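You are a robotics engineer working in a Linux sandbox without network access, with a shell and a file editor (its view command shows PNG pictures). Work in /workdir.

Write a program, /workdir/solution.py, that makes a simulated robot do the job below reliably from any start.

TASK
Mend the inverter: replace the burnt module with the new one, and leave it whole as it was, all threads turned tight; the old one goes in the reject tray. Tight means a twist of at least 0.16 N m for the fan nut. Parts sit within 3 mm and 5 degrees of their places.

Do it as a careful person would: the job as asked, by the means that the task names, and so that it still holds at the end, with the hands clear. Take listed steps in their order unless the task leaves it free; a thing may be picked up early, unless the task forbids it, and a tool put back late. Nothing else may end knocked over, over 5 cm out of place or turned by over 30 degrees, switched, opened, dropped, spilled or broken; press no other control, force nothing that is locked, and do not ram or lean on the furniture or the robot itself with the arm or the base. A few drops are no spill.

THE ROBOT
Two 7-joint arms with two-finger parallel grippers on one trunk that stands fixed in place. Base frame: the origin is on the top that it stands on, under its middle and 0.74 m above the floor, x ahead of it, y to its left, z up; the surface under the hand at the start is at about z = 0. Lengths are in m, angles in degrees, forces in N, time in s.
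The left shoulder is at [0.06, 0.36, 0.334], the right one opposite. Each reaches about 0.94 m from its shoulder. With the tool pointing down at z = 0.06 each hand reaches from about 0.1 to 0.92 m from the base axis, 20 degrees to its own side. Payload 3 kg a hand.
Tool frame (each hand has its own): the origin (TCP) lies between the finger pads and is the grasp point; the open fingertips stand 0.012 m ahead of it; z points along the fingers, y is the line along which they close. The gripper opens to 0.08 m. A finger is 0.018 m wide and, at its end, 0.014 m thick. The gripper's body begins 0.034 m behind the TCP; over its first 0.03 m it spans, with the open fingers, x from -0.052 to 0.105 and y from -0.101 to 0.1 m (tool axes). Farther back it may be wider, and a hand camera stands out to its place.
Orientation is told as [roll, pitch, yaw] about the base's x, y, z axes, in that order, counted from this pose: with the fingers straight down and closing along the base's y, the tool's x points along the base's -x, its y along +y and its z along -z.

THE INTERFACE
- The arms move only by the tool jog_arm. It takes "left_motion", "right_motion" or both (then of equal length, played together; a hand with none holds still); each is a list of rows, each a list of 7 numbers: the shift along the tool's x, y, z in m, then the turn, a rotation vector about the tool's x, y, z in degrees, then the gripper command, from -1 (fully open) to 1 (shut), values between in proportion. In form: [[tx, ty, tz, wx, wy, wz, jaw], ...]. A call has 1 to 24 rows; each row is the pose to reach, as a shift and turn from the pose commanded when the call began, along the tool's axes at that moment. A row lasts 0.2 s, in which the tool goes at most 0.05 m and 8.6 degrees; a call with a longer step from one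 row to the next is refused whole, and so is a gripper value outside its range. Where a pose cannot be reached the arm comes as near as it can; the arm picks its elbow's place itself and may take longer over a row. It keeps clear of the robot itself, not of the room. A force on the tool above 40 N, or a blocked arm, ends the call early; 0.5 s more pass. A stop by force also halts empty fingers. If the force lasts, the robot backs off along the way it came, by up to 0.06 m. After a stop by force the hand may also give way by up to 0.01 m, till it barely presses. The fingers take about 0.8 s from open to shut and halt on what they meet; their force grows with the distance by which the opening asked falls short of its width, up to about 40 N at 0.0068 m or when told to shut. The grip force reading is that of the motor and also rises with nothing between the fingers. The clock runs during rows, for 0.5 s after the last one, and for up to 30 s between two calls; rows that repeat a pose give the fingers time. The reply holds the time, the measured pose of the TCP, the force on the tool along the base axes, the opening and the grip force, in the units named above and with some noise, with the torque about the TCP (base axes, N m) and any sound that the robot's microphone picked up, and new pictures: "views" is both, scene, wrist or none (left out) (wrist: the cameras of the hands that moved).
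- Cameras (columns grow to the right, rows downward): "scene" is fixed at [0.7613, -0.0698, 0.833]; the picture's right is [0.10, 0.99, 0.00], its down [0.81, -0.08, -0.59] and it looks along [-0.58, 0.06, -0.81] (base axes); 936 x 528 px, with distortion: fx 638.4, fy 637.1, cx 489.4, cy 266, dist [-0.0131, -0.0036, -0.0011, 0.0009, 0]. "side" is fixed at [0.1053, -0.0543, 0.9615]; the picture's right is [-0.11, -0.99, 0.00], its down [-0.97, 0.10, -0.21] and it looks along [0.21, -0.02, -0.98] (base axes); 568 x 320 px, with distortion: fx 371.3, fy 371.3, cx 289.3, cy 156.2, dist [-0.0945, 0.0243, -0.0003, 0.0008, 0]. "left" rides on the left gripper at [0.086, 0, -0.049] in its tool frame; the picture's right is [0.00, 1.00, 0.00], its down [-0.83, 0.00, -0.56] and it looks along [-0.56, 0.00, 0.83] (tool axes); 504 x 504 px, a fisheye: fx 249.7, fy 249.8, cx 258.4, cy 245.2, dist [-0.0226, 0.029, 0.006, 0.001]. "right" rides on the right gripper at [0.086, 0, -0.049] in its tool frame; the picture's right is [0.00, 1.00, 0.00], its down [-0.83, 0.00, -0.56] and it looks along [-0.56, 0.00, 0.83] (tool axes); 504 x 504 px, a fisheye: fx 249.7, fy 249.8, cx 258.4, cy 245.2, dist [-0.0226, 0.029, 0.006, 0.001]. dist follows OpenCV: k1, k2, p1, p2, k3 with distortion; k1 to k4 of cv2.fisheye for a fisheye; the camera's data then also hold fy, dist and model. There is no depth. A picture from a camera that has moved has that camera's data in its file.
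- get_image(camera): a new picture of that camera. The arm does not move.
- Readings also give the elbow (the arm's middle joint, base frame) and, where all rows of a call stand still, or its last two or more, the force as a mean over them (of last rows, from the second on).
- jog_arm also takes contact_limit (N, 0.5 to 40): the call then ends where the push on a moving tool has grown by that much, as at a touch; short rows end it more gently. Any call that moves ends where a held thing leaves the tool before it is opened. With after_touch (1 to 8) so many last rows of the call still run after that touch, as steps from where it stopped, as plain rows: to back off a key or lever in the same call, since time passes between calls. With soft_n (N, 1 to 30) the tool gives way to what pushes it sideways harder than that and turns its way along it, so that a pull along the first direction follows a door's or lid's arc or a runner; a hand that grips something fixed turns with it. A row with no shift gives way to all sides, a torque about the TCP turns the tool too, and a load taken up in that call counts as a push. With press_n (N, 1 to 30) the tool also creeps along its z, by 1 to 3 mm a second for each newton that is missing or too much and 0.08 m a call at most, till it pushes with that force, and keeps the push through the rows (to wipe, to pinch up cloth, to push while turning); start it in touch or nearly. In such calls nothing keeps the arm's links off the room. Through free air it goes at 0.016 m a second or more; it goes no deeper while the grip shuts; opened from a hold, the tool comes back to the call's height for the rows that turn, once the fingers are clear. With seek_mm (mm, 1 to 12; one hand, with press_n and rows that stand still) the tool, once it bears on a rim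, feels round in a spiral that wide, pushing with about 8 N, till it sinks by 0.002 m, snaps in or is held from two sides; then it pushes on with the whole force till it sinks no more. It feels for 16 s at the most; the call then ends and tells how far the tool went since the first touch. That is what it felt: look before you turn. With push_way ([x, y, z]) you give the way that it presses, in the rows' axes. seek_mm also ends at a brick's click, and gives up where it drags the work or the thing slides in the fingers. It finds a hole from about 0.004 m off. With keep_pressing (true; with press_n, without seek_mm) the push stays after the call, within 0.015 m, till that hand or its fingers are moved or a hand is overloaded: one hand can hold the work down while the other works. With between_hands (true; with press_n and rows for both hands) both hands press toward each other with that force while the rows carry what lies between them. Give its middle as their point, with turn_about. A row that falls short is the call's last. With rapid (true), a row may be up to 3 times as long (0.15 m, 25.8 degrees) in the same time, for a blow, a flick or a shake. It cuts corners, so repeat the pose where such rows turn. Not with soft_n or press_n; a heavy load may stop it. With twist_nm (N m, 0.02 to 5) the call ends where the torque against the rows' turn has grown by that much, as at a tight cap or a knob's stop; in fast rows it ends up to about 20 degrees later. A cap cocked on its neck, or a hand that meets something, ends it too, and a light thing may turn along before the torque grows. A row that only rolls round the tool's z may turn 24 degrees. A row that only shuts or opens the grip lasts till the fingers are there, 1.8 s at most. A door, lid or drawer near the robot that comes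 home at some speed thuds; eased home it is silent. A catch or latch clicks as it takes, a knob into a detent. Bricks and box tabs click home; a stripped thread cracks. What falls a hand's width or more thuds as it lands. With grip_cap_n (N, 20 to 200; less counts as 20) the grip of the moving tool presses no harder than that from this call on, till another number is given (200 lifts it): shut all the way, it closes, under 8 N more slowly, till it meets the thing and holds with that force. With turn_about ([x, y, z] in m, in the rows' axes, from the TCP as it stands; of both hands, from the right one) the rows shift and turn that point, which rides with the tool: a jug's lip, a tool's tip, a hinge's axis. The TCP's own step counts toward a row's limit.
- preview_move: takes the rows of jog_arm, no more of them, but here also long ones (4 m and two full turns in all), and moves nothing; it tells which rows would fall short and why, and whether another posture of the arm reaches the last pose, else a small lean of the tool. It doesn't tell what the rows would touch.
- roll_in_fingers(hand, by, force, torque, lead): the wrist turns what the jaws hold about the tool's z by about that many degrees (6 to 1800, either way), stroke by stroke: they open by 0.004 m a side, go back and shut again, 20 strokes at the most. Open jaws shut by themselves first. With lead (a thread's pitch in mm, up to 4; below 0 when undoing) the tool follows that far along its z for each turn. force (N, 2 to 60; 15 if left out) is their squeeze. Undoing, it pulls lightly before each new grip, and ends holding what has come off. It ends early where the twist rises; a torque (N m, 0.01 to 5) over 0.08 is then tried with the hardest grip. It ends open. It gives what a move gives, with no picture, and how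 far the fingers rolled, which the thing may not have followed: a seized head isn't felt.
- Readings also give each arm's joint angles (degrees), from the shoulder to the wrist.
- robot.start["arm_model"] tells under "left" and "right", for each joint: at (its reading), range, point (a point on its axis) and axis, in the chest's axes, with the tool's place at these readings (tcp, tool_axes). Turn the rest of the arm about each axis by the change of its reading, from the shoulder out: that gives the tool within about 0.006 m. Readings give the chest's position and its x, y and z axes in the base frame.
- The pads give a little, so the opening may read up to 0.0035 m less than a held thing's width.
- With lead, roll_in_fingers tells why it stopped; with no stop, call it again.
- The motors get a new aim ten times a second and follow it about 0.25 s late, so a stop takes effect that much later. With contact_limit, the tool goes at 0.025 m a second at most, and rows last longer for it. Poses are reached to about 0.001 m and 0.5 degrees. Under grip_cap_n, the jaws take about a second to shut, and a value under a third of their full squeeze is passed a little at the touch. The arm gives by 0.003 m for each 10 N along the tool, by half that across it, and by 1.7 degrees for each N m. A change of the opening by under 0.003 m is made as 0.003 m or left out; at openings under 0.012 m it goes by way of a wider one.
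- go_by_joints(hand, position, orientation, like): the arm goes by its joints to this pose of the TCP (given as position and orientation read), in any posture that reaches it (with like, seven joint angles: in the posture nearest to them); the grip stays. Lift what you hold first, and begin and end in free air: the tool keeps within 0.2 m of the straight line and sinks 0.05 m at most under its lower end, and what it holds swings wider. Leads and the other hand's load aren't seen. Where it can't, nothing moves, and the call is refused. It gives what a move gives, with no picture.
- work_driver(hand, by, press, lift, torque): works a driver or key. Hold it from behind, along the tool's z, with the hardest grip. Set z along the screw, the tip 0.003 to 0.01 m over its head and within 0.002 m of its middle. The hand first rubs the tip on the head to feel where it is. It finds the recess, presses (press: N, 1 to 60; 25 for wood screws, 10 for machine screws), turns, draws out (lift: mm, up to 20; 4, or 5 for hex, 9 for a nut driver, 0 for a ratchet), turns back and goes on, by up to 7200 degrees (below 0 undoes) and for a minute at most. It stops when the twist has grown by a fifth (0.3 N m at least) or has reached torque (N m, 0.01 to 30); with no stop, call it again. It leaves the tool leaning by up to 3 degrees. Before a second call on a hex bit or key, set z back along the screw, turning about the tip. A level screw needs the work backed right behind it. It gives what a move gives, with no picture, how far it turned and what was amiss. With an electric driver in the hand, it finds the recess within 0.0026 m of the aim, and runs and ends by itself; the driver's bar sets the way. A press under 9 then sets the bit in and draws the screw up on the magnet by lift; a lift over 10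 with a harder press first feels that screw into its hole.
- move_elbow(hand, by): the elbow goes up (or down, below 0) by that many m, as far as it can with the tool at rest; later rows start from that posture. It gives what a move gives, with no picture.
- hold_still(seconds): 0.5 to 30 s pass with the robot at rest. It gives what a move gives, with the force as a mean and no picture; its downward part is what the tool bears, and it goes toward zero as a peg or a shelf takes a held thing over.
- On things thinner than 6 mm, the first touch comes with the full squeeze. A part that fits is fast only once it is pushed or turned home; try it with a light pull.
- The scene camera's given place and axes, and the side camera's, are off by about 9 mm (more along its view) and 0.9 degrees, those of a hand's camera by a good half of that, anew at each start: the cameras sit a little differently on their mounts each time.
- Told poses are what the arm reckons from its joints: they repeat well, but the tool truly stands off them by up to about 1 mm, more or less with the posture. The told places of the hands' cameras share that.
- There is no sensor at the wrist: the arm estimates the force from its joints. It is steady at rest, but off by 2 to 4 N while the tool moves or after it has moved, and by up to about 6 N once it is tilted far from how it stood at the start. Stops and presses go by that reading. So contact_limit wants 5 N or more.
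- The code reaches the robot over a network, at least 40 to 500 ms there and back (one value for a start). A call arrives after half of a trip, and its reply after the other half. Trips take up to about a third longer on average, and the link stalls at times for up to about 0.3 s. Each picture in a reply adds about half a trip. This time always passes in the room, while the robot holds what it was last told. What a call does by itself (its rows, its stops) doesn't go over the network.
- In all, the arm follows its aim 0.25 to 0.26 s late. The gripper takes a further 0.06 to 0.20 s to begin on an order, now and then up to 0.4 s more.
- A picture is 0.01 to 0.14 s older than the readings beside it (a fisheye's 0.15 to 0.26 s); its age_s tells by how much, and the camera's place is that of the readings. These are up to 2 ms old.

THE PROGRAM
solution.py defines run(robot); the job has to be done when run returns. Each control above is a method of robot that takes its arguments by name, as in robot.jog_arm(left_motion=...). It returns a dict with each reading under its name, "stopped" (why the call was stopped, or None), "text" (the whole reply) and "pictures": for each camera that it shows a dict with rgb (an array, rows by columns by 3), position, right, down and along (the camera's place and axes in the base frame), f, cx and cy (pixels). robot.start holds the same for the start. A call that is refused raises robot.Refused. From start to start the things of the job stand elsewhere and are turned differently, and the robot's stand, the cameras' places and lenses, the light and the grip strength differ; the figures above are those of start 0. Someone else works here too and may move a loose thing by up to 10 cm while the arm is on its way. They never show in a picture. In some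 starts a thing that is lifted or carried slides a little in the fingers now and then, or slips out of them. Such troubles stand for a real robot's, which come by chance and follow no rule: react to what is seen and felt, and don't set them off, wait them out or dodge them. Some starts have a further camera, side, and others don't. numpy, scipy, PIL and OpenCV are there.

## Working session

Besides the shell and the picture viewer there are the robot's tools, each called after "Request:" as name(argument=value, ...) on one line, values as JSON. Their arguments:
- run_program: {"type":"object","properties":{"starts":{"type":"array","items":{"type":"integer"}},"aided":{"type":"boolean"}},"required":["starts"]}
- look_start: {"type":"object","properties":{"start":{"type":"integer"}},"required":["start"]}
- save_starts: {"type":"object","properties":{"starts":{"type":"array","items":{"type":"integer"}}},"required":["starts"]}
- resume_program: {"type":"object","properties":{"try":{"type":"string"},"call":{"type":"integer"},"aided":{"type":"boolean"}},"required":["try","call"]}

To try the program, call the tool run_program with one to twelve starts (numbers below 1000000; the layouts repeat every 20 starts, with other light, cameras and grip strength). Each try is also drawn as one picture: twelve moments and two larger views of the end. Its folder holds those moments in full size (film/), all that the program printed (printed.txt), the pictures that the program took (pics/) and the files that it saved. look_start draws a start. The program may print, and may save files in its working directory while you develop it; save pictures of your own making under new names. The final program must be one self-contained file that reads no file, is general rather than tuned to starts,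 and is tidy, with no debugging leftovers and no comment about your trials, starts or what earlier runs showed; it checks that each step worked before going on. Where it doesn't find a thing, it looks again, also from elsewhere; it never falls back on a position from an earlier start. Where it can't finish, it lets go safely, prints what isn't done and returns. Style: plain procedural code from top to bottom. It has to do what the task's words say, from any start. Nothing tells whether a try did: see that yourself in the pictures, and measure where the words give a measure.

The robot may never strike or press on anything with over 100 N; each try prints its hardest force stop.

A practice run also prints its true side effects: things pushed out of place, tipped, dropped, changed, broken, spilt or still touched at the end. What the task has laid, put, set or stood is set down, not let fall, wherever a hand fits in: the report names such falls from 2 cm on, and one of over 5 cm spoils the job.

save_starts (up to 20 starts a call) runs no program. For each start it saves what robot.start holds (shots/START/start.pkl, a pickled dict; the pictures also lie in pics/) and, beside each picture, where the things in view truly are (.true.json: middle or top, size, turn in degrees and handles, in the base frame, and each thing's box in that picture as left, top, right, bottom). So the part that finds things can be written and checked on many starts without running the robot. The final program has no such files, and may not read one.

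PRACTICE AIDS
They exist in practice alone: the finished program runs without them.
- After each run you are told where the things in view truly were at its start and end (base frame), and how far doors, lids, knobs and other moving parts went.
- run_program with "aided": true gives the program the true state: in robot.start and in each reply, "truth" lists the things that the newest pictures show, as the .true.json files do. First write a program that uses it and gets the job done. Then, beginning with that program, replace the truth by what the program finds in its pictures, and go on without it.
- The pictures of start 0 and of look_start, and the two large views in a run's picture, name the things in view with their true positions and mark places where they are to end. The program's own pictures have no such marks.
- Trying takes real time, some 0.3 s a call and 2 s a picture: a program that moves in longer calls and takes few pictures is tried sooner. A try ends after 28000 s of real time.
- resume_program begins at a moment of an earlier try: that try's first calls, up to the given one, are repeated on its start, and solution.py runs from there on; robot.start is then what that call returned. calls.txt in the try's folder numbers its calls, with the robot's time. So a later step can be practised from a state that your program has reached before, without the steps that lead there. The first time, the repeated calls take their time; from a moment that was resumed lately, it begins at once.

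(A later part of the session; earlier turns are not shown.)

```bash
cd /workdir; sed -n 1,420p dev/sol.py
```

```text
"""Mend the inverter with the left hand, guided by that hand's camera.

Things are found by fitting edge models to the pictures. A pose is a pair (position, rotation matrix) in the base frame.
"""
from contextlib import suppress
from itertools import product

import cv2
import numpy as np
from scipy.optimize import least_squares
from scipy.spatial.transform import Rotation as Rot

X, Y, Z = np.eye(3)
NIL, LEVEL = np.zeros(3), np.eye(3)
DOWN = np.diag([-1.0, 1.0, -1.0])
SHOULDER = np.array([0.06, 0.36])
CAMERA = np.array([0.086, 0, -0.049])
CARRY = 0.14
LEANS = -28, 48
ASKEW = 25
MAT, PAD = 0.008, 0.004
STUD = 0.062
PITCH = 0.0008
STROKE = 280
S = {}


class Trouble(Exception):
    """A step did not go as it should."""


class Missing(Trouble):
    """A thing has been looked for everywhere in vain."""


# Poses and boxes. A block is [centre, half sizes] in its owner's frame; a box is a block placed in the base frame.

def turned(axis, degrees):
    return cv2.Rodrigues(axis * np.radians(degrees))[0]


def angle_of(R):
    return np.degrees(Rot.from_matrix(R).magnitude())


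def yaw_of(R):
    return np.degrees(np.arctan2(R[1, 0] - R[0, 1], R[0, 0] + R[1, 1]))


def tilt_of(R):
    return np.degrees(np.arccos(np.clip(R[2, 2], -1, 1)))


def lean_of(R):
    """How far a frame is tilted about its own y axis."""
    return np.degrees(np.arctan2(-R[2, 0], R[2, 2]))


def compose(a, b):
    return a[0] + a[1] @ b[0], a[1] @ b[1]


def inverse(pose):
    return -pose[1].T @ pose[0], pose[1].T


def raised(pose, height):
    return pose[0] + height * Z, pose[1]


def backed_off(pose, distance):
    return compose(pose, (-distance * Z, LEVEL))


def rotated(pose, R):
    return pose[0], pose[1] @ R


def apart(a, b):
    """How far two poses differ, as the shift of a point 0.05 m from the origin."""
    return np.linalg.norm(a[0] - b[0]) + 0.05 * np.radians(angle_of(a[1] @ b[1].T))


def block(x, y, half_x, half_y, z0, z1):
    return np.array([x, y, (z0 + z1) / 2, half_x, half_y, (z1 - z0) / 2])


def placed(blocks, pose):
    return [(pose[0] + pose[1] @ b[:3], pose[1], b[3:]) for b in blocks]


def lowest(boxes):
    return min(centre[2] - np.abs(R[2]) @ half for centre, R, half in boxes)


def finger_blocks(opening):
    joints = (0.0075, 0.0105, 0.0085, -0.008, 0.014), (0.014, 0.012, 0.012, -0.02, -0.004), (0.018, 0.014, 0.016, -0.036, -0.016)
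    return [block(0, side * (opening / 2 + y), *rest) for side in (-1, 1) for y, *rest in joints]


def hand_blocks(opening):
    return finger_blocks(opening) + [block(0, 0, 0.024, 0.102, -0.05, -0.034), block(0, 0, 0.033, 0.104, -0.11, -0.044),
                                     block(0.027, 0, 0.08, 0.024, -0.11, -0.044), block(0, 0, 0.05, 0.05, -0.3, -0.1)]


def gaps(first, second):
    """For each of the second boxes, a lower bound of its distance from the first ones; below zero they may touch."""
    (ca, Ra, ha), (cb, Rb, hb) = (map(np.array, zip(*boxes)) for boxes in (first, second))
    between, overlap = ca[:, None] - cb, np.abs(Ra.transpose(0, 2, 1)[:, None] @ Rb)
    along_a = np.abs(between @ Ra) - ha[:, None] - np.einsum('abij,bj->abi', overlap, hb)
    along_b = np.abs(np.einsum('abk,bkj->abj', between, Rb)) - hb - np.einsum('abij,ai->abj', overlap, ha)
    return np.maximum(along_a, along_b).max(2).min(0)


def gap(first, second):
    return gaps(first, second).min()


# Edge models. Each row is a point on an edge: its place, the edge's direction, and three vectors that tell when it shows
# (the first must face the camera, the second face away, the third point up). Last comes the change of colour towards the
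# edge's left, in red, green, blue and a fourth channel that is high for anything bright or vivid.

def edge(point, along, colour, face=Z, away=NIL, lit=NIL):
    return np.r_[point, along, face, away, lit, colour]


def line(a, b, colour, spacing, *when):
    a, b = np.array(a, float), np.array(b, float)
    length = np.linalg.norm(b - a)
    count = max(1, round(length / spacing))
    return [edge(a + (b - a) * (0.08 + 0.84 * (k + 0.5) / count), (b - a) / length, colour, *when) for k in range(count)]


def frame(x, y, z, half_x, half_y, colour, spacing):
    corners = [(x + i * half_x, y + j * half_y, z) for i, j in ((-1, -1), (1, -1), (1, 1), (-1, 1))]
    return np.vstack([line(corners[k - 1], corners[k], colour, spacing) for k in range(4)])


def label(side, colour):
    """The label on one of a module's long sides, which does not show at a grazing angle."""
    corners = [(side * 0.018, side * y, z) for y, z in ((-0.0225, -0.004), (0.0225, -0.004), (0.0225, 0.0083), (-0.0225, 0.0083))]
    return np.vstack([line(corners[k - 1], corners[k], colour, 0.006, side * X - 0.4 * Z, -side * X - 0.4 * Z) for k in range(4)])


def spokes(count):
    return [turned(Z, 360 * (k + 0.5) / count) @ X for k in range(count)]


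def ring(x, y, z, radius, colour, count, face=Z):
    return [edge([x, y, z] + radius * out, np.cross(face, out), colour, face, NIL, face) for out in spokes(count)]


def drum(radius, z0, z1, colour, count):
    """A cylinder from any side: its silhouette, and the rim of its nearer end, where the side that is more lit is brighter."""
    rows = []
    for out, (near, far, end) in product(spokes(count), ((z1, z0, Z), (z0, z1, -Z))):
        rim, along = radius * out + near * Z, np.cross(end, out)
        rows += [edge(rim, along, colour, end, out), edge(rim, -along, colour, out, end),
                 edge(rim, along, colour, end, -out, end - out), edge(rim, -along, colour, end, -out, out - end)]
        rows += line(radius * out + far * Z, rim, colour, 0.003, *(turned(end, side * 180 / count) @ out for side in (-1, 1)))
    return rows


def outline(body, colour, spacing):
    centre, half, sides = body[:3], body[3:], (X, Y, Z, -X, -Y, -Z)
    return np.vstack([line(centre + half * (f + g - np.cross(f, g)), centre + half * (f + g + np.cross(f, g)), colour, spacing, f, g)
                      for f in sides for g in sides if f @ g == 0])


BRIGHT, BLACK, GREY, CHIP = np.array([[0.58, 0.58, 0.58, 0], [0, 0, 0, -0.7], [0.8, 0, -0.6, 0], [0, -1, 0, 0]])
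YELLOW, GREEN, BLUE = np.array([[0.6, 0.35, -0.72, 0], [-0.75, 0.15, -0.64, 0], [-0.55, -0.3, 0.78, 0]])
COPPER, RUST, RED = np.array([[0.82, -0.15, -0.55, 0], [0.7, -0.2, -0.4, 0.35], [0.6, -0.5, -0.62, 0]])
FINS = [side * (0.0078 + 0.00542 * k) for side in (-1, 1) for k in range(4)]
CHIPS = (-0.04, 0.07, 0.0042, 0.0071), (-0.042, -0.068, 0.0052, 0.0052), (0.048, 0.02, 0.0032, 0.0062)
PLATE, FAN = block(0, 0, 0.025, 0.074, -0.009, -0.006), block(0, 0, 0.025, 0.025, -0.006, 0.009)
CASE, TUB = block(0, 0, 0.018, 0.025, -0.01, 0.009), block(0, 0, 0.0647, 0.054, -0.015, 0.015)

ANY_WAY = np.arange(0, 180, 15), np.arange(-90, 91, 22.5), np.arange(-180, 180, 22.5)
LENGTHWISE = np.arange(0, 180, 4), np.arange(-30, 31, 10), np.arange(-75, 76, 15)

# period: the turn after which a thing looks the same; rest: its origin's height over what it lies on; lean: how well its
# tilt is known; grasp: the height of the TCP over its origin; spans: its size between the fingers, for each turn of the hand
# by which it can be taken; falls: the yaws, pitches and rolls at which it may come to lie; strays: how far from where it fell.
CHASSIS = {'period': 360, 'rest': -MAT, 'lean': 0.3, 'strays': 0,
           'edges': np.vstack([frame(0.018, 0, 0.0214, 0.0799, 0.0998, GREY, 0.009), frame(0.018, 0, 0.022, 0.075, 0.095, GREEN, 0.009)]
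                              + [frame(x, y, 0.0226, a, b, CHIP, 0.005) for x, y, a, b in CHIPS]
                              + [ring(0.072, y, 0.0517, 0.00985, BRIGHT, 16) for y in (-0.068, -0.038, -0.008)]),
           'blocks': [block(0.018, 0, 0.08, 0.1, 0.008, 0.021), block(0.072, -0.038, 0.012, 0.042, 0.02, 0.0515),
                      block(0.072, 0.06, 0.009, 0.025, 0.02, 0.057), block(0.072, 0.06, 0.02, 0.017, 0.02, 0.048),
                      block(-0.051, 0, 0.006, 0.04, 0.02, 0.034), block(0, 0, 0.021, 0.028, 0.02, 0.031)]
           + [block(0, y, 0.0025, 0.0025, 0.02, 0.085) for y in (-STUD, STUD)]}
TRAY = {'period': 180, 'rest': 0.015, 'lean': 1, 'strays': 0, 'edges': outline(TUB, RED, 0.008),
        'blocks': [block(x, 0, 0.003, 0.054, -0.015, 0.015) for x in (-0.0617, 0.0617)]
        + [block(0, y, 0.0647, 0.003, -0.015, 0.015) for y in (-0.051, 0.051)]}
MODULE = {'period': 180, 'rest': 0.01, 'lean': 10, 'grasp': 0.014, 'spans': {-90: 0.036, 0: 0.05}, 'falls': ANY_WAY, 'strays': 1,
          'blocks': [CASE],
          'edges': np.vstack([outline(CASE, BLACK, 0.0045), frame(0, 0, 0.0097, 0.0142, 0.0212, COPPER, 0.0045),
                              label(-1, -BLACK), label(1, -BLACK)])}
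BURNT = {**MODULE, 'edges': np.vstack([outline(CASE, BLACK, 0.0045), frame(0, 0, 0.0097, 0.0142, 0.0212, RUST, 0.0045)])}
SINK = {'period': 180, 'rest': 0.015, 'lean': 2, 'grasp': 0.012, 'spans': {-90: 0.05}, 'falls': LENGTHWISE, 'strays': 0.12,
        'edges': np.vstack([frame(x, 0, 0.015, 0.001, 0.074, BRIGHT, 0.018) for x in FINS]
                           + [ring(0, y, -0.009, 0.0032, -BRIGHT, 12) for y in (-STUD, STUD)]
                           + [line((s * 0.007, s * 0.074, -0.009), (-s * 0.007, s * 0.074, -0.009), BRIGHT, 0.0033) for s in (-1, 1)]),
        'blocks': [block(x, 0, 0.001, 0.074, -0.015, 0.0148) for x in FINS] + [block(0, 0, 0.025, 0.074, -0.015, -0.009)]}
BRACKET = {'period': 180, 'rest': 0.009, 'lean': 2, 'grasp': 0.0085, 'spans': {-90: 0.05, 0: 0.05}, 'falls': LENGTHWISE, 'strays': 0.12,
           'edges': np.vstack([outline(PLATE, BLUE, 0.007), outline(FAN, -BRIGHT, 0.007), ring(0, 0, 0.0082, 0.00815, BRIGHT, 16)]
                              + [ring(0, y, -0.006, 0.003, -BLUE, 12) for y in (-STUD, STUD)]),
           'blocks': [PLATE, block(0, 0, 0.025, 0.025, -0.006, 0.008)]}
NUT = {'period': 1, 'rest': 0.007, 'lean': 1, 'grasp': 0.0075, 'spans': {-90: 0.0225},
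       'falls': (range(0, 360, 20), range(0, 181, 15), [0]), 'strays': 1,
       'edges': np.vstack([drum(0.0118, -0.003, 0.007, YELLOW, 24), ring(0, 0, -0.007, 0.0057, BRIGHT, 12, -Z)]
                          + [edge(0.0057 * out - 0.007 * Z, np.cross(Z, out), BRIGHT, out, NIL, out) for out in spokes(24)]
                          + [ring(0, 0, 0.007 * side, 0.0026, -YELLOW, 8, side * Z) for side in (-1, 1)]),
       'blocks': [block(0, 0, a, b, -0.003, 0.007) for a, b in ((0.0083, 0.0083), (0.011, 0.0044), (0.0044, 0.011))]
       + [block(0, 0, 0.004, 0.004, -0.007, -0.003)]}
MODELS = {'chassis': CHASSIS, 'reject tray': TRAY, 'new module': MODULE, 'burnt module': BURNT, 'heat sink': SINK,
          'fan bracket': BRACKET, 'left nut': NUT, 'right nut': NUT}
SEATS = {'new module': 0.035 * Z, 'burnt module': 0.035 * Z, 'heat sink': 0.06 * Z, 'fan bracket': 0.084 * Z,
         'left nut': 0.085 * Z + STUD * Y, 'right nut': 0.085 * Z - STUD * Y}
NUTS = 'left nut', 'right nut'
BENCH, LEAFLET = block(0.3, 0, 1, 1, -0.1, 0), block(0.1, 0, 0.1, 1, -0.1, 0.285)
TRUNK = block(0, 0, 0.047, 0.047, 0, 0.07), block(0.04, 0, 0.039, 0.033, 0.06, 0.1), block(0, 0, 0.022, 0.022, 0, 0.5)


# Fitting the models to a picture

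def camera(shot):
    """The camera's place and axes, corrected for how it sits on its mount."""
    return shot['eye'] + S['mount'][:3] @ shot['axes'], Rot.from_rotvec(S['mount'][3:]).as_matrix() @ shot['axes']


def project(shot, points):
    eye, axes = camera(shot)
    q = (points - eye) @ axes.T
    r = np.maximum(np.hypot(q[..., 0], q[..., 1]), 1e-9)
    angle = np.arctan2(r, q[..., 2])
    return shot['centre'] + shot['focal'] * q[..., :2] * (angle * np.polyval(shot['bend'], angle * angle) / r)[..., None]


def sample(image, uv):
    uv = uv.astype(np.float32)
    return cv2.remap(image, uv[..., 0], uv[..., 1], cv2.INTER_LINEAR)


def in_view(shot, uv):
    """Which pixels lie inside the fisheye's circle and clear of the gripper's body."""
    d = uv - shot['centre']
    return (np.hypot(d[..., 0], d[..., 1]) < 268) & (uv[..., 1] < 424 - 0.00085 * d[..., 0] ** 2) & (uv.min(-1) > 6) & (uv[..., 0] < 497)


def hidden(eye, points, boxes):
    centre, axes, half = map(np.array, zip(*boxes))
    origin, rays = np.einsum('bk,bki->bi', eye - centre, axes)[:, None], (points - eye) @ axes + 1e-12
    near, far = (-half[:, None] - origin) / rays, (half[:, None] - origin) / rays
    enter, leave = np.minimum(near, far).max(2), np.maximum(near, far).min(2)
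    length = np.linalg.norm(points - eye, axis=1)
    return ((np.minimum(leave, 1 - 0.0012 / length) - np.maximum(enter, 0)) * length > 0.0002).any(0)


def showing(edges, R, sight):
    face, away, lit = (edges[:, k:k + 3] @ R.T for k in (6, 9, 12))
    return ((face * sight).sum(1) > 1e-6) & ((away * sight).sum(1) < 1e-6) & (lit[:, 2] >= 0.4 * np.linalg.norm(lit, axis=1))


def match(shot, edges, pose, boxes, reach):
    """For the visible edge points: their places, their pixels per metre across the edge, and the pixels to the picture's edge."""
    eye = camera(shot)[0]
    points, along = pose[0] + edges[:, :3] @ pose[1].T, edges[:, 3:6] @ pose[1].T
    uv = project(shot, points)
    seen = showing(edges, pose[1], eye - points) & in_view(shot, uv)
    seen[seen] = ~hidden(eye, points[seen], boxes + shot['fingers'])
    if not seen.any():
        return np.zeros((0, 3)), np.zeros((0, 3)), np.zeros(0)
    points, uv = points[seen], uv[seen]
    tangent = project(shot, points + 0.0003 * along[seen]) - uv
    tangent /= np.maximum(np.linalg.norm(tangent, axis=1, keepdims=True), 1e-9)
    normal = np.c_[tangent[:, 1], -tangent[:, 0]]
    across = np.arange(-reach - 1, reach + 1.01, 0.5)
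    profile = sum(sample(shot['image'], (uv + k * tangent)[:, None] + across[:, None] * normal[:, None]) for k in (-1, 0, 1)) / 3
    step = np.einsum('nsc,nc->ns', profile[:, 2:] - profile[:, :-2], edges[seen, 15:])
    a, b, c, across = step[:, :-2], step[:, 1:-1], step[:, 2:], across[2:-2]
    score = np.where((b >= a) & (b > c) & (b > 4), np.sqrt(np.abs(b)) * np.exp(-0.7 * (across / reach) ** 2), 0)
    best = np.arange(len(points)), score.argmax(1)
    offset = across[best[1]] + 0.25 * (a - c)[best] / np.minimum((a - 2 * b + c)[best], -1e-6)
    slope = np.stack([((project(shot, points + 1e-5 * axis) - uv) * normal).sum(1) / 1e-5 for axis in (X, Y, Z)], 1)
    return points, slope, np.where(score[best] > 0, offset, 1e3)


def fit(shots, model, pose, spread, others, slack=0.003):
    """Refine a pose that is known to within spread (m and degrees).

    Give it with the share of edge points that agree with the pictures, and by how many they outnumber the rest.
    """
    spread, moved = np.r_[spread[:3], np.radians(spread[3:])], np.zeros(6)
    widest = max(4, slack * shots[0]['focal'][0] / np.linalg.norm(pose[0] - shots[0]['eye']))
    for reach in np.round(np.r_[np.geomspace(widest, 2, 5), 2]):
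        boxes = placed(model['blocks'], pose) + others
        points, slope, offset = map(np.concatenate, zip(*(match(shot, model['edges'], pose, boxes, reach) for shot in shots)))
        J, x = np.c_[slope @ pose[1], np.cross(points - pose[0], slope) @ pose[1]], np.zeros(6)
        for _ in range(4):
            weighted = J.T * (offset < 99) / (1 + ((offset - J @ x) / (reach / 4)) ** 2)
            x = np.linalg.solve(weighted @ J + np.diag(spread ** -2), weighted @ offset - moved / spread ** 2)
        moved += x
        pose = compose(pose, (x[:3], Rot.from_rotvec(x[3:]).as_matrix()))
    agreeing = np.sum(np.abs(offset - J @ x) < 0.9)
    return pose, agreeing / max(len(offset), 24 + 8 * len(shots)), 3 * agreeing - len(offset)


def best_of(fits):
    return max(fits, key=lambda found: found[1], default=(None, 0))[:2]


def top_view(shot, corner, size, z, pitch):
    """The picture as a map of the plane at height z, and where that map is valid."""
    x, y = np.meshgrid(corner[0] + pitch * np.arange(size), corner[1] + pitch * np.arange(size), indexing='ij')
    uv = project(shot, np.stack([x, y, np.full_like(x, z)], -1))
    return sample(shot['image'], uv), in_view(shot, uv)


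def edge_maps(view, colour):
    """For 16 directions, how clearly (0 to 6) the colour changes that way near each 2 mm cell of a top view, row after row."""
    gx, gy = np.gradient(cv2.GaussianBlur(view[0] @ np.float32(colour), (0, 0), 0.7))
    steep = np.hypot(gx, gy) + 1e-6
    strength = 6.9 * view[1] * steep / (steep + 3)
    agreement = (np.clip(5 * (gx * np.cos(a) + gy * np.sin(a)) / steep - 4, 0, 1) for a in np.arange(16) * np.pi / 8)
    return [cv2.dilate((strength * a).astype(np.uint8), np.ones((3, 3)))[::2, ::2].flatten() for a in agreement]


def template(model, kinds, R, sight, count):
    """How much of a thing shows along a line of sight, and some of these edge points.

    Each is a kind of colour, a direction, a 4 mm level and a 2 mm cell.
    """
    shown = np.flatnonzero(showing(model['edges'], R, sight))
    shown = shown[~hidden(sight, model['edges'][shown, :3] @ R.T, placed(model['blocks'], (NIL, R)))]
    amount = np.minimum(model['edges'][shown, 6:9] @ R.T @ sight / np.linalg.norm(sight), 0.6).sum()
    shown = np.resize(np.random.default_rng(0).permutation(shown), count)
    points, along, colours = model['edges'][shown, :3] @ R.T, model['edges'][shown, 3:6] @ R.T, model['edges'][shown, 15:]
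    along -= along[:, 2:] * sight / sight[2]
    sectors = np.round(np.arctan2(along[:, 0], -along[:, 1]) * 8 / np.pi + 8 * (colours.sum(1) < 0)) % 16
    return amount, np.round(np.c_[kinds[shown], sectors, points[:, 2] / 0.004, points[:, :2] / 0.002]).astype(int)


def candidates(shots, model, centre, radius, count, fallen=False):
    """The poses around centre that match the pictures best: level ones, or for a fallen thing, any at or above centre."""
    edges = model['edges']
    colours, kinds = np.unique(edges[:, 15:] * np.sign(edges[:, 15:].sum(1, keepdims=True)), axis=0, return_inverse=True)
    extent = np.linalg.norm(edges[:, :3], axis=1).max()
    pad, n, heights, votes = int(extent / 0.002) + 2, int(radius / 0.001), 26 if fallen else 1, 120 // len(shots)
    angles = model['falls'] if fallen else (np.arange(0, model['period'], np.degrees(0.003 / extent)), [0], [0])
    turns = [turned(Z, yaw) @ turned(X, pitch) @ turned(Y, roll) for yaw, pitch, roll in product(*angles)]
    side, views = n + 2 * pad, []
    for shot in shots:
        sight = shot['eye'] - centre if fallen else 100 * Z
        amounts, cells = map(np.array, zip(*(template(model, kinds.ravel(), R, sight, votes) for R in turns)))
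        floor, used = cells[..., 2].min(), np.unique(cells[..., [0, 2]].reshape(-1, 2), axis=0)
        stack = np.zeros((len(colours), 16, cells[..., 2].max() - floor + heights, side * side), np.uint8)
        for kind, level in {(kind, level + k) for kind, level in used for k in range(heights)}:
            if -0.004 < centre[2] + 0.004 * level < 0.13:
                view = top_view(shot, centre[:2] - radius - 0.002 * pad, 2 * side, centre[2] + 0.004 * level, 0.001)
                stack[kind, :, level - floor] = edge_maps(view, colours[kind])
        views.append((np.float32(np.sqrt(amounts)), cells + [0, 0, -floor, pad, pad], stack))
    best, chosen, found = np.full((heights, n, n), -np.inf, np.float32), np.zeros((heights, n, n), int), []
    for number in range(len(turns)):
        score = 0
        for weights, cells, stack in views:
            total = np.zeros((heights, n * side), np.min_scalar_type(6 * votes))
            for kind, sector, level, i, j in cells[number].tolist():
                total += stack[kind, sector, level:level + heights, i * side + j:(i + n) * side + j]
            score += weights[number] * (total.reshape(heights, n, side)[..., :n] - np.float32(votes))
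        chosen[score > best] = number
        best = np.maximum(best, score)
    for _ in range(count):
        k, i, j = np.unravel_index(best.argmax(), best.shape)
        found.append((centre + [0.002 * i - radius, 0.002 * j - radius, 0.004 * k], turns[chosen[k, i, j]]))
        best[max(0, k - 2):k + 3, max(0, i - 2):i + 3, max(0, j - 2):j + 3] = -np.inf
    return found


# Moving the arm

def ask(control, **arguments):
    try:
        return getattr(S['robot'], control)(**arguments)
    except S['robot'].Refused as refusal:
        raise Trouble(str(refusal)) from None


def hand(side='left'):
    reading = S['reading']
    return np.array(reading[side + '_position']), Rot.from_euler('xyz', reading[side + '_orientation'], degrees=True).as_matrix() @ DOWN


def width():
    return S['reading']['left_gripper_width']


def bearing(point):
    return np.degrees(np.arctan2(point[1] - SHOULDER[1], point[0] - SHOULDER[0]))


def middle_yaw(point):
    """The hand's yaw over this point that has the wrist in the middle of its range."""
    return bearing(point) - 45


def wrist_turn(pose):
    return (yaw_of(pose[1] @ DOWN) - middle_yaw(pose[0]) + 180) % 360 - 180


def way(start, goal, step, turn=7.5):
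    """Poses from start to goal that keep the wrist within its range and the hand away from the shoulder."""
    ends = start, goal
    yaws = np.array([middle_yaw(end[0]) + wrist_turn(end) for end in ends])
    leans = np.array([Rot.from_matrix(turned(Z, -yaw) @ end[1] @ DOWN).as_rotvec(degrees=True) for yaw, end in zip(yaws, ends)])
    nearest = min(0.33, *(np.linalg.norm(end[0][:2] - SHOULDER) for end in ends))
    count = int(max(np.linalg.norm(goal[0] - start[0]) / step, np.hypot(yaws[1] - yaws[0], np.linalg.norm(leans[1] - leans[0])) / turn)) + 1
    poses = []
    for share in np.arange(1, count + 1) / count:
        weights = np.array([1 - share, share])
```

```bash
cd /workdir; sed -n 420,860p dev/sol.py
```

```text
        weights = np.array([1 - share, share])
        point = weights @ [start[0], goal[0]]
        point[:2] = SHOULDER + (point[:2] - SHOULDER) * max(1, nearest / np.linalg.norm(point[:2] - SHOULDER))
        poses.append((point, turned(Z, weights @ yaws) @ turned(weights @ leans, 1) @ DOWN))
    return poses


def rows_to(poses, opening):
    rows, turn = [], NIL
    for pose in poses:
        shift, R = compose(inverse(hand()), pose)
        before, turn = turn, Rot.from_matrix(R).as_rotvec(degrees=True)
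        if np.linalg.norm(turn - before) > 180:
            turn *= 1 - 360 / np.linalg.norm(turn)
        rows.append(np.r_[shift, turn, 1 - opening / 0.04].tolist())
    return rows


def jog(rows, **options):
    """Play rows of the left hand; tell whether they ran to their end without a touch."""
    S['reading'] = ask('jog_arm', left_motion=rows, **options)
    stopped = S['reading']['stopped']
    if S['held'] and width() < 0.01:
        raise Trouble(f'the {S["held"]} has slipped out of the fingers')
    if stopped and 'as was asked' not in stopped:
        raise Trouble(stopped)
    return not stopped


def nudge(depth=0.0, roll=0.0, **options):
    """Go along the fingers and roll about them, from the commanded pose."""
    count = int(abs(roll) / 23.5) + 1
    return jog([[0, 0, float(depth), 0, 0, roll * (k + 1) / count, 1 - S['opening'] / 0.04] for k in range(count)], **options)


def set_fingers(opening, **options):
    S['opening'] = float(np.clip(opening, 0, 0.08))
    nudge(**options)


def move(goal, step=0.035, slack=0.008, **options):
    poses = way(hand(), goal, step) + [goal]
    for first in range(0, len(poses), 24):
        if not jog(rows_to(poses[first:first + 24], S['opening']), **options):
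            return False
    if apart(hand(), goal) > slack:
        raise Trouble('the hand fell short of its goal')
    return True


def settle(goal):
    for _ in range(3):
        if apart(hand(), goal) > 0.0006:
            move(goal, 0.004)


def glide(goal, force=10, step=0.005):
    """Move slowly where nothing should be in the way."""
    if not move(goal, step, contact_limit=force):
        raise Trouble('the hand met something on its way')


def feel_down(goal):
    """Creep to the goal until something bears the hand; give the height that is left."""
    move(goal, 0.002, contact_limit=6)
    return hand()[0][2] - goal[0][2]


def above(pose, height=CARRY):
    """The hand's pose raised to this height, or higher if it or its load hangs low."""
    load = placed(MODELS[S['held']]['blocks'], compose(pose, S['grip'])) if S['held'] else []
    return raised(pose, max(0, height - pose[0][2], CARRY - 0.03 - lowest(placed(hand_blocks(width()), pose) + load)))


def rise(height=CARRY):
    if apart(hand(), above(hand(), height)) > 0.003:
        move(above(hand(), height), 0.02, 0.03)


def travel(goal):
    if apart(hand(), above(goal)) > 0.003:
        rise()
        move(above(goal))


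def straighten():
    """Go up, and bring the arm back to its plain posture if its elbow has wandered."""
    rise()
    if abs(S['reading']['left_joint angles'][2]) > 35:
        point = np.maximum(hand()[0], [0.3, -0.2, 0.18])
        move((point, turned(Z, yaw_of(hand()[1] @ DOWN)) @ DOWN), slack=0.03)
        with suppress(Trouble):
            S['reading'] = ask('go_by_joints', hand='left', position=point.tolist(), orientation=S['reading']['left_orientation'],
                               like=[float(q) for q in (-bearing(point), 10, 0, 145, 0, 25, wrist_turn(hand()) - 45)])


def cramped(pose):
    """By how much the wrist would be too near to the shoulder for the elbow to fold."""
    return max(0, 0.305 - np.linalg.norm(backed_off(pose, 0.21)[0][:2] - SHOULDER))


def reachable(goal):
    poses = way(hand(), above(goal), 0.08, 20) + [goal]
    return abs(wrist_turn(goal)) < 152 and 'every row is in reach' in ask('preview_move', left_motion=rows_to(poses[-24:], 0.06))['text']


def clear_the_view():
    """Lift both hands, then take the right one out of the way."""
    for side, goals in (('left', [above(hand(), 0.36)[0]]), ('right', [above(hand('right'), 0.4)[0], np.array([0.3, -0.62, 0.4])])):
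        for goal in goals:
            shift = hand(side)[1].T @ (goal - hand(side)[0])
            count = int(np.linalg.norm(shift) / 0.04) + 1
            rows = [np.r_[shift * (k + 1) / count, 0, 0, 0, -1].tolist() for k in range(count)]
            S['reading'] = ask('jog_arm', **{side + '_motion': rows})
            if np.linalg.norm(goal - hand(side)[0]) > 0.03:
                raise Trouble(f'the {side} hand could not move clear')


# Keeping track of the things

def look():
    picture = ask('get_image', camera='left')['pictures']['left']
    rgb = cv2.GaussianBlur(picture['rgb'].astype(np.float32), (0, 0), 0.7)
    return {'image': np.dstack([rgb, rgb.max(2) + 1.5 * np.ptp(rgb, axis=2)]), 'eye': hand()[0] + hand()[1] @ CAMERA,
            'axes': Rot.from_matrix([picture['right'], picture['down'], picture['along']]).as_matrix(),
            'focal': np.array([picture['f'], picture['fy']]), 'centre': np.array([picture['cx'], picture['cy']]),
            'bend': np.r_[picture['dist'][::-1], 1], 'fingers': placed(finger_blocks(width()), hand())}


def look_from(viewpoint):
    travel(viewpoint)
    return look()


def seat(name):
    return compose(S['at']['chassis'], (SEATS[name], LEVEL))


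def where(name):
    return compose(hand(), S['grip']) if name == S['held'] else S['at'].get(name)


def boxes_of(name):
    return placed(MODELS[name]['blocks'], where(name))


def boxes_except(*names):
    return [box for name in S['at'] if name not in names and name not in S['lost'] for box in boxes_of(name)]


def obstacles(name):
    return boxes_except(name) + S['fixed']


def facing(pose, model, R):
    """Of the poses in which the thing looks the same, the one turned most like R."""
    return rotated(pose, turned(Z, model['period'] * round(yaw_of(pose[1].T @ R) / model['period'])))


def levelled(pose, z):
    return np.r_[pose[0][:2], z], turned(Z, yaw_of(pose[1]))


def plausible(name, pose):
    """Whether a pose is on the bench, and for a part, does not cut into another part or the tray."""
    others = boxes_except(name, 'chassis') if name in SEATS else []
    return pose[0][0] < S['far'] and not (others and gap(placed(MODELS[name]['blocks'], pose), others) < -0.007)


def see(name, shot, radius):
    """Look for a thing within radius of where it was last, and note where it is; tell whether it was seen."""
    def best_from(starts):
        fits = (fit([shot], model, start, spread, others) for start in starts)
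        return best_of(found for found in fits if plausible(name, found[0]))

    model, last = MODELS[name], S['at'].get(name)
    lying = model['rest'] + MAT
    spread = np.array([0.005, 0.005, 0.001 if model is CHASSIS else 0.003, model['lean'], model['lean'], 5])
    others = boxes_except(name, *S['fitted']) if model is CHASSIS else boxes_except(name)
    if model is CHASSIS:
        model = {**model, 'blocks': assembled(S['fitted'])['blocks']}
    centre = np.array([0.3, -0.05, lying]) if last is None else last[0] if radius < 0.02 else np.r_[last[0][:2], lying]
    starts = [] if last is None else [last if tilt_of(last[1]) > 3 else levelled(last, 0 if name == 'chassis' else last[0][2])]
    pose, quality = best_from(starts)
    if (radius > 0.2 or tilt_of(last[1]) < ASKEW) and not (name == 'chassis' and quality > 0.83):
        pose, quality = best_of([(pose, quality), best_from(candidates([shot], MODELS[name], centre, radius, 2 + int(radius / 0.05)))])
    if 0 < quality < 0.8 and model['lean'] > 5:
        pose, quality = best_from(rotated(pose, turned(axis, 16)) for axis in (NIL, X, Y, -X, -Y))
    if quality < 0.5 or quality < 0.68 and (last is None or apart(facing(pose, model, last[1]), last) > 0.006):
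        return False
    S['at'][name] = pose if last is None else facing(pose, model, last[1])
    S['lost'].discard(name)
    if name == 'chassis':
        S['at'].update({part: seat(part) for part in S['fitted']})
    return True


def examine(name, place):
    """Look at a place from three sides; give the pose in which a part would lie near it, and how well the pictures bear that out."""
    def best_from(starts, least=0.35):
        fits = (fit(shots, model, start, np.array([0.005, 0.005, 0.005, 15, 15, 15]), others, 0.006) for start in starts)
        return best_of((pose, support / len(shots)) for pose, quality, support in fits if quality > least and plausible(name, pose))

    model, others = MODELS[name], boxes_except(name)
    point = np.clip(place[:2], [0.2, -0.28], [S['far'] - 0.11, 0.3])
    point = np.r_[SHOULDER + (point - SHOULDER) * max(1, 0.34 / np.linalg.norm(point - SHOULDER)), 0.16]
    straighten()
    viewpoints = [(point, turned(Z, middle_yaw(point) + turn) @ DOWN) for turn in (-120, 0, 120)]
    shots = [look_from(viewpoint) for viewpoint in viewpoints[::1 if wrist_turn(hand()) < 0 else -1] if reachable(viewpoint)]
    if len(shots) < 2:
        return None, 0
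    likely = [S['at'].get(name, seat(name)), seat(name)]
    likely += [levelled(likely[0], z) for z in np.arange(0.014, 0.1, 0.008)]
    likely += candidates(shots, model, np.r_[place[:2], MAT + model['rest']], 0.07, 3)
    pose, support = best_from(likely, 0.78)
    if pose is None:
        S['patience'] -= 1
        starts = candidates(shots, model, np.r_[place[:2], 0.007], 0.07, 40, True)
        starts = [start for start in starts if gap([(start[0], LEVEL, NIL)], others) > -0.002][:12]
        pose, support = best_from(likely + starts + [rotated(start, turned(X, 180)) for start in starts])
    hops = [(NIL, turned(axis, angle)) for axis in (X, Y) for angle in (-35, -16, 16, 35)]
    hops += [(shift * axis, LEVEL) for axis in (X, Y) for shift in (-0.012, -0.005, 0.005, 0.012)]
    for _ in range(2 if pose else 0):
        pose, support = best_of([(pose, support), best_from(compose(pose, hop) for hop in hops)])
    if likely[0][1][2, 2] < 0.9:
        # A black part's faces are hard to tell apart, so the way it is known to have been put down counts for more.
        known, backing = best_from(likely[:1])
        if 1.2 * backing > support:
            return known, backing
    return pose, support


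def overviews():
    return [(np.array([x, y, z]), turned(Z, yaw) @ turned(Y, 30) @ DOWN) for x, y, z, yaw in
            ((0.36, 0, 0.33, 0), (0.33, -0.17, 0.3, -30), (0.4, 0.12, 0.33, 0), (0.3, -0.05, 0.28, -90))]


def search(name):
    """Look for a thing from other places; tell whether it was found.

    A part is sought in any attitude, outwards from where it was last. As the search goes on a weaker likeness will do, but only
    once in each place. A large thing also shows in a view of the whole bench.
    """
    strays, last = MODELS[name]['strays'], S['at'].get(name, where('chassis'))[0][:2]
    places = [np.array(place) for place in product(np.arange(S['far'] - 0.06, 0.06, -0.12), np.arange(-0.42, 0.4, 0.12))]
    places = [place for place in places if 0.03 < np.linalg.norm(place - last) < strays]
    best, backing = None, 0
    for count, place in enumerate([last] * (strays > 0) + sorted(places, key=lambda place: np.linalg.norm(place - last))):
        if count and S['patience'] <= 0:
            break
        pose, support = examine(name, place)
        if 20 < support < 50 and np.linalg.norm(pose[0][:2] - place) > 0.05:
            pose, support = examine(name, pose[0])
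        if support > backing and (support > 42 or all(np.linalg.norm(pose[0] - point) > 0.01 for point in S['doubted'])):
            best, backing = pose, support
        if backing > max(24, 42 - 6 * count):
            S['doubted'].append(best[0])
            S['at'][name], S['examined'] = best, name
            S['lost'].discard(name)
            return True
    return strays < 1 and any(see(name, look_from(viewpoint), 0.4) for viewpoint in overviews())


def find(name, shot=None):
    """Bring a thing's place up to date, from elsewhere if need be; tell by how much it or the hand had to move."""
    before, stood = S['at'].get(name), hand()
    shot = shot or look()
    if name in S['fitted']:
        find('chassis', shot)
        if not (name == 'burnt module' or apart(hand(), stood) > 0.001 or see(name, shot, 0.008)):
            raise Trouble(f'the {name} is not seen on the chassis')
    elif name in S['lost'] or name != S['examined'] and not any(see(name, shot, r) for r in ([0.016, 0.14] if before else [0.4])):
        if not search(name):
            raise Missing(f'the {name} is nowhere to be seen')
    return apart(before or where(name), where(name)) + apart(hand(), stood)


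def see_in_hand(shot):
    """Measure how the held thing sits in the fingers; tell whether it was seen."""
    name = S['held']
    model, last = MODELS[name], where(name)
    slides = [(shift * axis, LEVEL) for axis in (Y, Z) for shift in (-0.003, 0.003)] + [(NIL, turned(X, a)) for a in (-7, 0, 7)]
    spread = np.array([0.003, 0.003, 0.003, 4, 2, 2])
    pose, quality = best_of(fit([shot], model, compose(last, slide), spread, boxes_except(name)) for slide in slides)
    if quality < 0.42:
        return False
    point, R = compose(inverse(hand()), pose)
    if model is NUT and angle_of(R @ S['grip'][1].T) < 7 and np.hypot(*point[:2]) < 0.003:
        # A small thing's distance is poorly seen, so take it to be where the line of sight meets the hand's axis.
        point, R = Z * (CAMERA + (point - CAMERA) * CAMERA[0] / (CAMERA[0] - point[0])), S['grip'][1]
    S['grip'] = point, R
    return True


def assembled(names):
    """One model for the chassis and these parts in their seats."""
    parts = [(CHASSIS, NIL)] + [(MODELS[name], SEATS[name]) for name in sorted(names)]
    return {'edges': np.vstack([model['edges'] + np.r_[offset, np.zeros(16)] for model, offset in parts if model is not SINK]),
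            'blocks': [b + np.r_[offset, NIL] for model, offset in parts for b in model['blocks']]}


def inverter_in(shot, centre, radius):
    """The whole inverter's pose as a camera sees it that may sit off its place, or None."""
    starts = [start for z in (-0.012, 0, 0.012) for start in candidates([shot], CHASSIS, np.r_[centre[:2], z], radius, 2)]
    whole = assembled(['heat sink', 'fan bracket', *NUTS])
    pose, quality = best_of(fit([shot], whole, start, np.array([0.01, 0.01, 0.01, 2, 2, 5]), [], 0.009) for start in starts)
    return pose if quality > 0.6 else None


def calibrate(pose):
    """Work out how the camera sits on its mount from three views of the inverter, which is near this pose."""
    marks = np.array([[x, y, z] for x in (-0.06, 0.06) for y in (-0.06, 0.06) for z in (0.02, 0.09)])
    views = []
    for yaw in (30, -210, -90):
        shot = look_from((np.r_[pose[0][:2], 0.17], turned(Z, yaw) @ DOWN))
        pose = inverter_in(shot, pose[0], 0.04)
        if pose is None:
            raise Trouble('the inverter is not seen well enough')
        views.append((shot, (pose[0] + marks @ pose[1].T - shot['eye']) @ shot['axes'].T))

    def errors(x):
        S['mount'] = x[:6]
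        expected = np.r_[x[6:8], 0] + marks @ turned(Z, x[8]).T
        return np.concatenate([(camera(shot)[0] + seen @ camera(shot)[1] - expected).ravel() for shot, seen in views] + [0.03 * x[3:6]])

    x = least_squares(errors, np.r_[np.zeros(6), pose[0][:2], yaw_of(pose[1])]).x
    if np.abs(errors(x)).max() > 0.002:
        raise Trouble('the views of the inverter do not agree')
    S['at']['chassis'] = np.r_[x[6:8], 0], turned(Z, x[8])


def map_the_floor(shot):
    """Note the heights of bench, blue mat and pink pad in 5 mm cells, and what the hand is to keep off, the leaflet included."""
    view, valid = top_view(shot, (0, -0.5), 200, MAT, 0.005)
    red, green, blue, _ = cv2.split(view + 1)
    bluish, reddish = (valid & (ratio > 1.25 * np.median(ratio[valid])) for ratio in (blue / red, red / green))
    _, labels, stats, _ = cv2.connectedComponentsWithStats(np.uint8(bluish))
    if len(stats) < 2 or stats[1:, cv2.CC_STAT_AREA].max() < 2000:
        raise Trouble('the mat is not seen')
    mat = np.uint8(labels == 1 + stats[1:, cv2.CC_STAT_AREA].argmax())
    near, far = 0.005 * np.flatnonzero(mat.sum(1) > 20)[[0, -1]]
    S['far'] = far + 0.035
    S['fixed'] = (placed([BENCH, *TRUNK, block((near + far) / 2, 0, (far - near) / 2, 1, -0.1, MAT)], (NIL, LEVEL))
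                  + placed([LEAFLET], (S['far'] * X, turned(Y, 20))))
    S['floor'] = cv2.fillConvexPoly(mat, cv2.convexHull(cv2.findNonZero(mat)), 1) * (MAT + PAD * reddish)


def survey():
    clear_the_view()
    S['opening'], S['mount'] = 0.08, np.zeros(6)
    for viewpoint in overviews():
        shot = look_from(viewpoint)
        pose = inverter_in(shot, np.array([0.3, 0]), 0.25)
        if pose:
            break
    else:
        raise Missing('the inverter is nowhere to be seen')
    calibrate(pose)
    map_the_floor(shot)
    find('chassis')
    S['home'] = where('chassis')[0]
    find('reject tray', shot)
    find('new module', shot)
    for name in ('heat sink', 'fan bracket', *NUTS):
        free_spot(name)


# Picking up and setting down. A grasp is the hand's pose in the thing's frame.

def grasp_on(model, turn=-90, lean=0):
    """Left as it is, the square grasp across the thing's width by which parts are fitted."""
    return compose((NIL, turned(Z, turn) @ turned(Y, lean)), (model['grasp'] * Z, DOWN))


def span(model, grasp):
    """The thing's size between the fingers."""
    return model['spans'].get(0 if abs(grasp[1][1, 1]) > 0.9 else -90, model['spans'][-90])


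def opening_for(model, grasp):
    return span(model, grasp) + (0.012 if model is NUT else 0.016)


def stance(grasp):
    """The attitude nearest to upright in which a thing that is held so can be put down."""
    lean = lean_of(grasp[1] @ DOWN)
    return turned(grasp[1] @ Y, np.clip(lean, *LEANS) - lean)


def ways_to_take(model, pose):
    """Grasps on a thing that lies so, each with a cost and the roll that the closing fingers are to take out of the thing."""
    for turn in model['spans']:
        R = pose[1] @ turned(Z, turn)
        pitch, roll = lean_of(R), np.degrees(np.arcsin(R[2, 1]))
        leans = [lean for lean in (pitch, 0, -15, 15, 30, *LEANS) if LEANS[0] <= lean <= LEANS[1] and abs(roll) < 60]
        for lean, height, relief in product(leans, (0, 0.003, 0.006), (0, np.clip(roll, -20, 20))[:1 + (abs(roll) > 10)]):
            point, attitude = grasp_on(model, turn, lean - pitch)
            grasp = point + height * pose[1][2], attitude
            if gap(placed(hand_blocks(opening_for(model, grasp)), grasp), placed(model['blocks'], (NIL, LEVEL))) > -0.001:
                awkward = 0.008 * (turn != -90 or lean != pitch) + 0.0001 * (abs(lean) + abs(relief)) + 4 * height
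                sideways = np.cross(attitude @ Y, pose[1][2])
                yield awkward + 0.002 * tilt_of(stance(grasp)), grasp, turned(sideways / np.linalg.norm(sideways), -relief)


def choose_grasp(name):
    """The grasp on a loose thing that rights it best and leaves the most room, with the hand's pose before it closes; or None."""
    model, around, options = MODELS[name], obstacles(name), []
    up = where(name)[1][2]
    spin = np.degrees(np.arctan2(-up[0], up[1])) if model is NUT and up[2] < 0.98 else 0
    for flip in range(0, 360, max(model['period'], 30)):
        pose = rotated(where(name), turned(Z, spin + flip))
        for cost, grasp, relief in ways_to_take(model, pose):
            approach = compose((NIL, relief), grasp)
            goal, blocks = compose(pose, approach), hand_blocks(opening_for(model, grasp))
            room = gaps(placed(blocks, goal) + placed(blocks, backed_off(goal, 0.03)), around)
            if room.min() > -0.003:
                cost += 250 * np.sum(np.clip(0.007 - room, 0, None) ** 2) + 1.5 * cramped(goal)
                cost += 0.00001 * abs(wrist_turn(goal)) + 0.002 * (flip > 0)
                options.append((cost + sum(0.015 for tried in S['tried'] if apart(tried, goal) < 0.005), pose, grasp, approach))
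    for _, pose, grasp, approach in sorted(options, key=lambda option: option[0])[:80]:
        if reachable(compose(pose, approach)):
            S['at'][name] = pose
            return grasp, approach
    return None


def reach_for(name, yaw=None):
    """Bring the open fingers round a thing, looking at it on the way, and close them; give the grasp."""
    def goal(distance):
        point, R = where(name)
        if name in NUTS and name in S['fitted']:
            # Turning a nut draws the loose chassis towards the hand's axis, so let that be towards where it stood.
            point = point + np.clip((S['home'] - where('chassis')[0]) * [0.5, 0.5, 0], -0.0007, 0.0007)
        return backed_off(compose(levelled((point, R), point[2]) if tilt_of(R) < 3 else (point, R), approach), distance)

    model, S['handled'] = MODELS[name], {name}
    if name in S['lost']:
        find(name)
    for tries in range(5):
        straighten()
        if name in S['fitted']:
```

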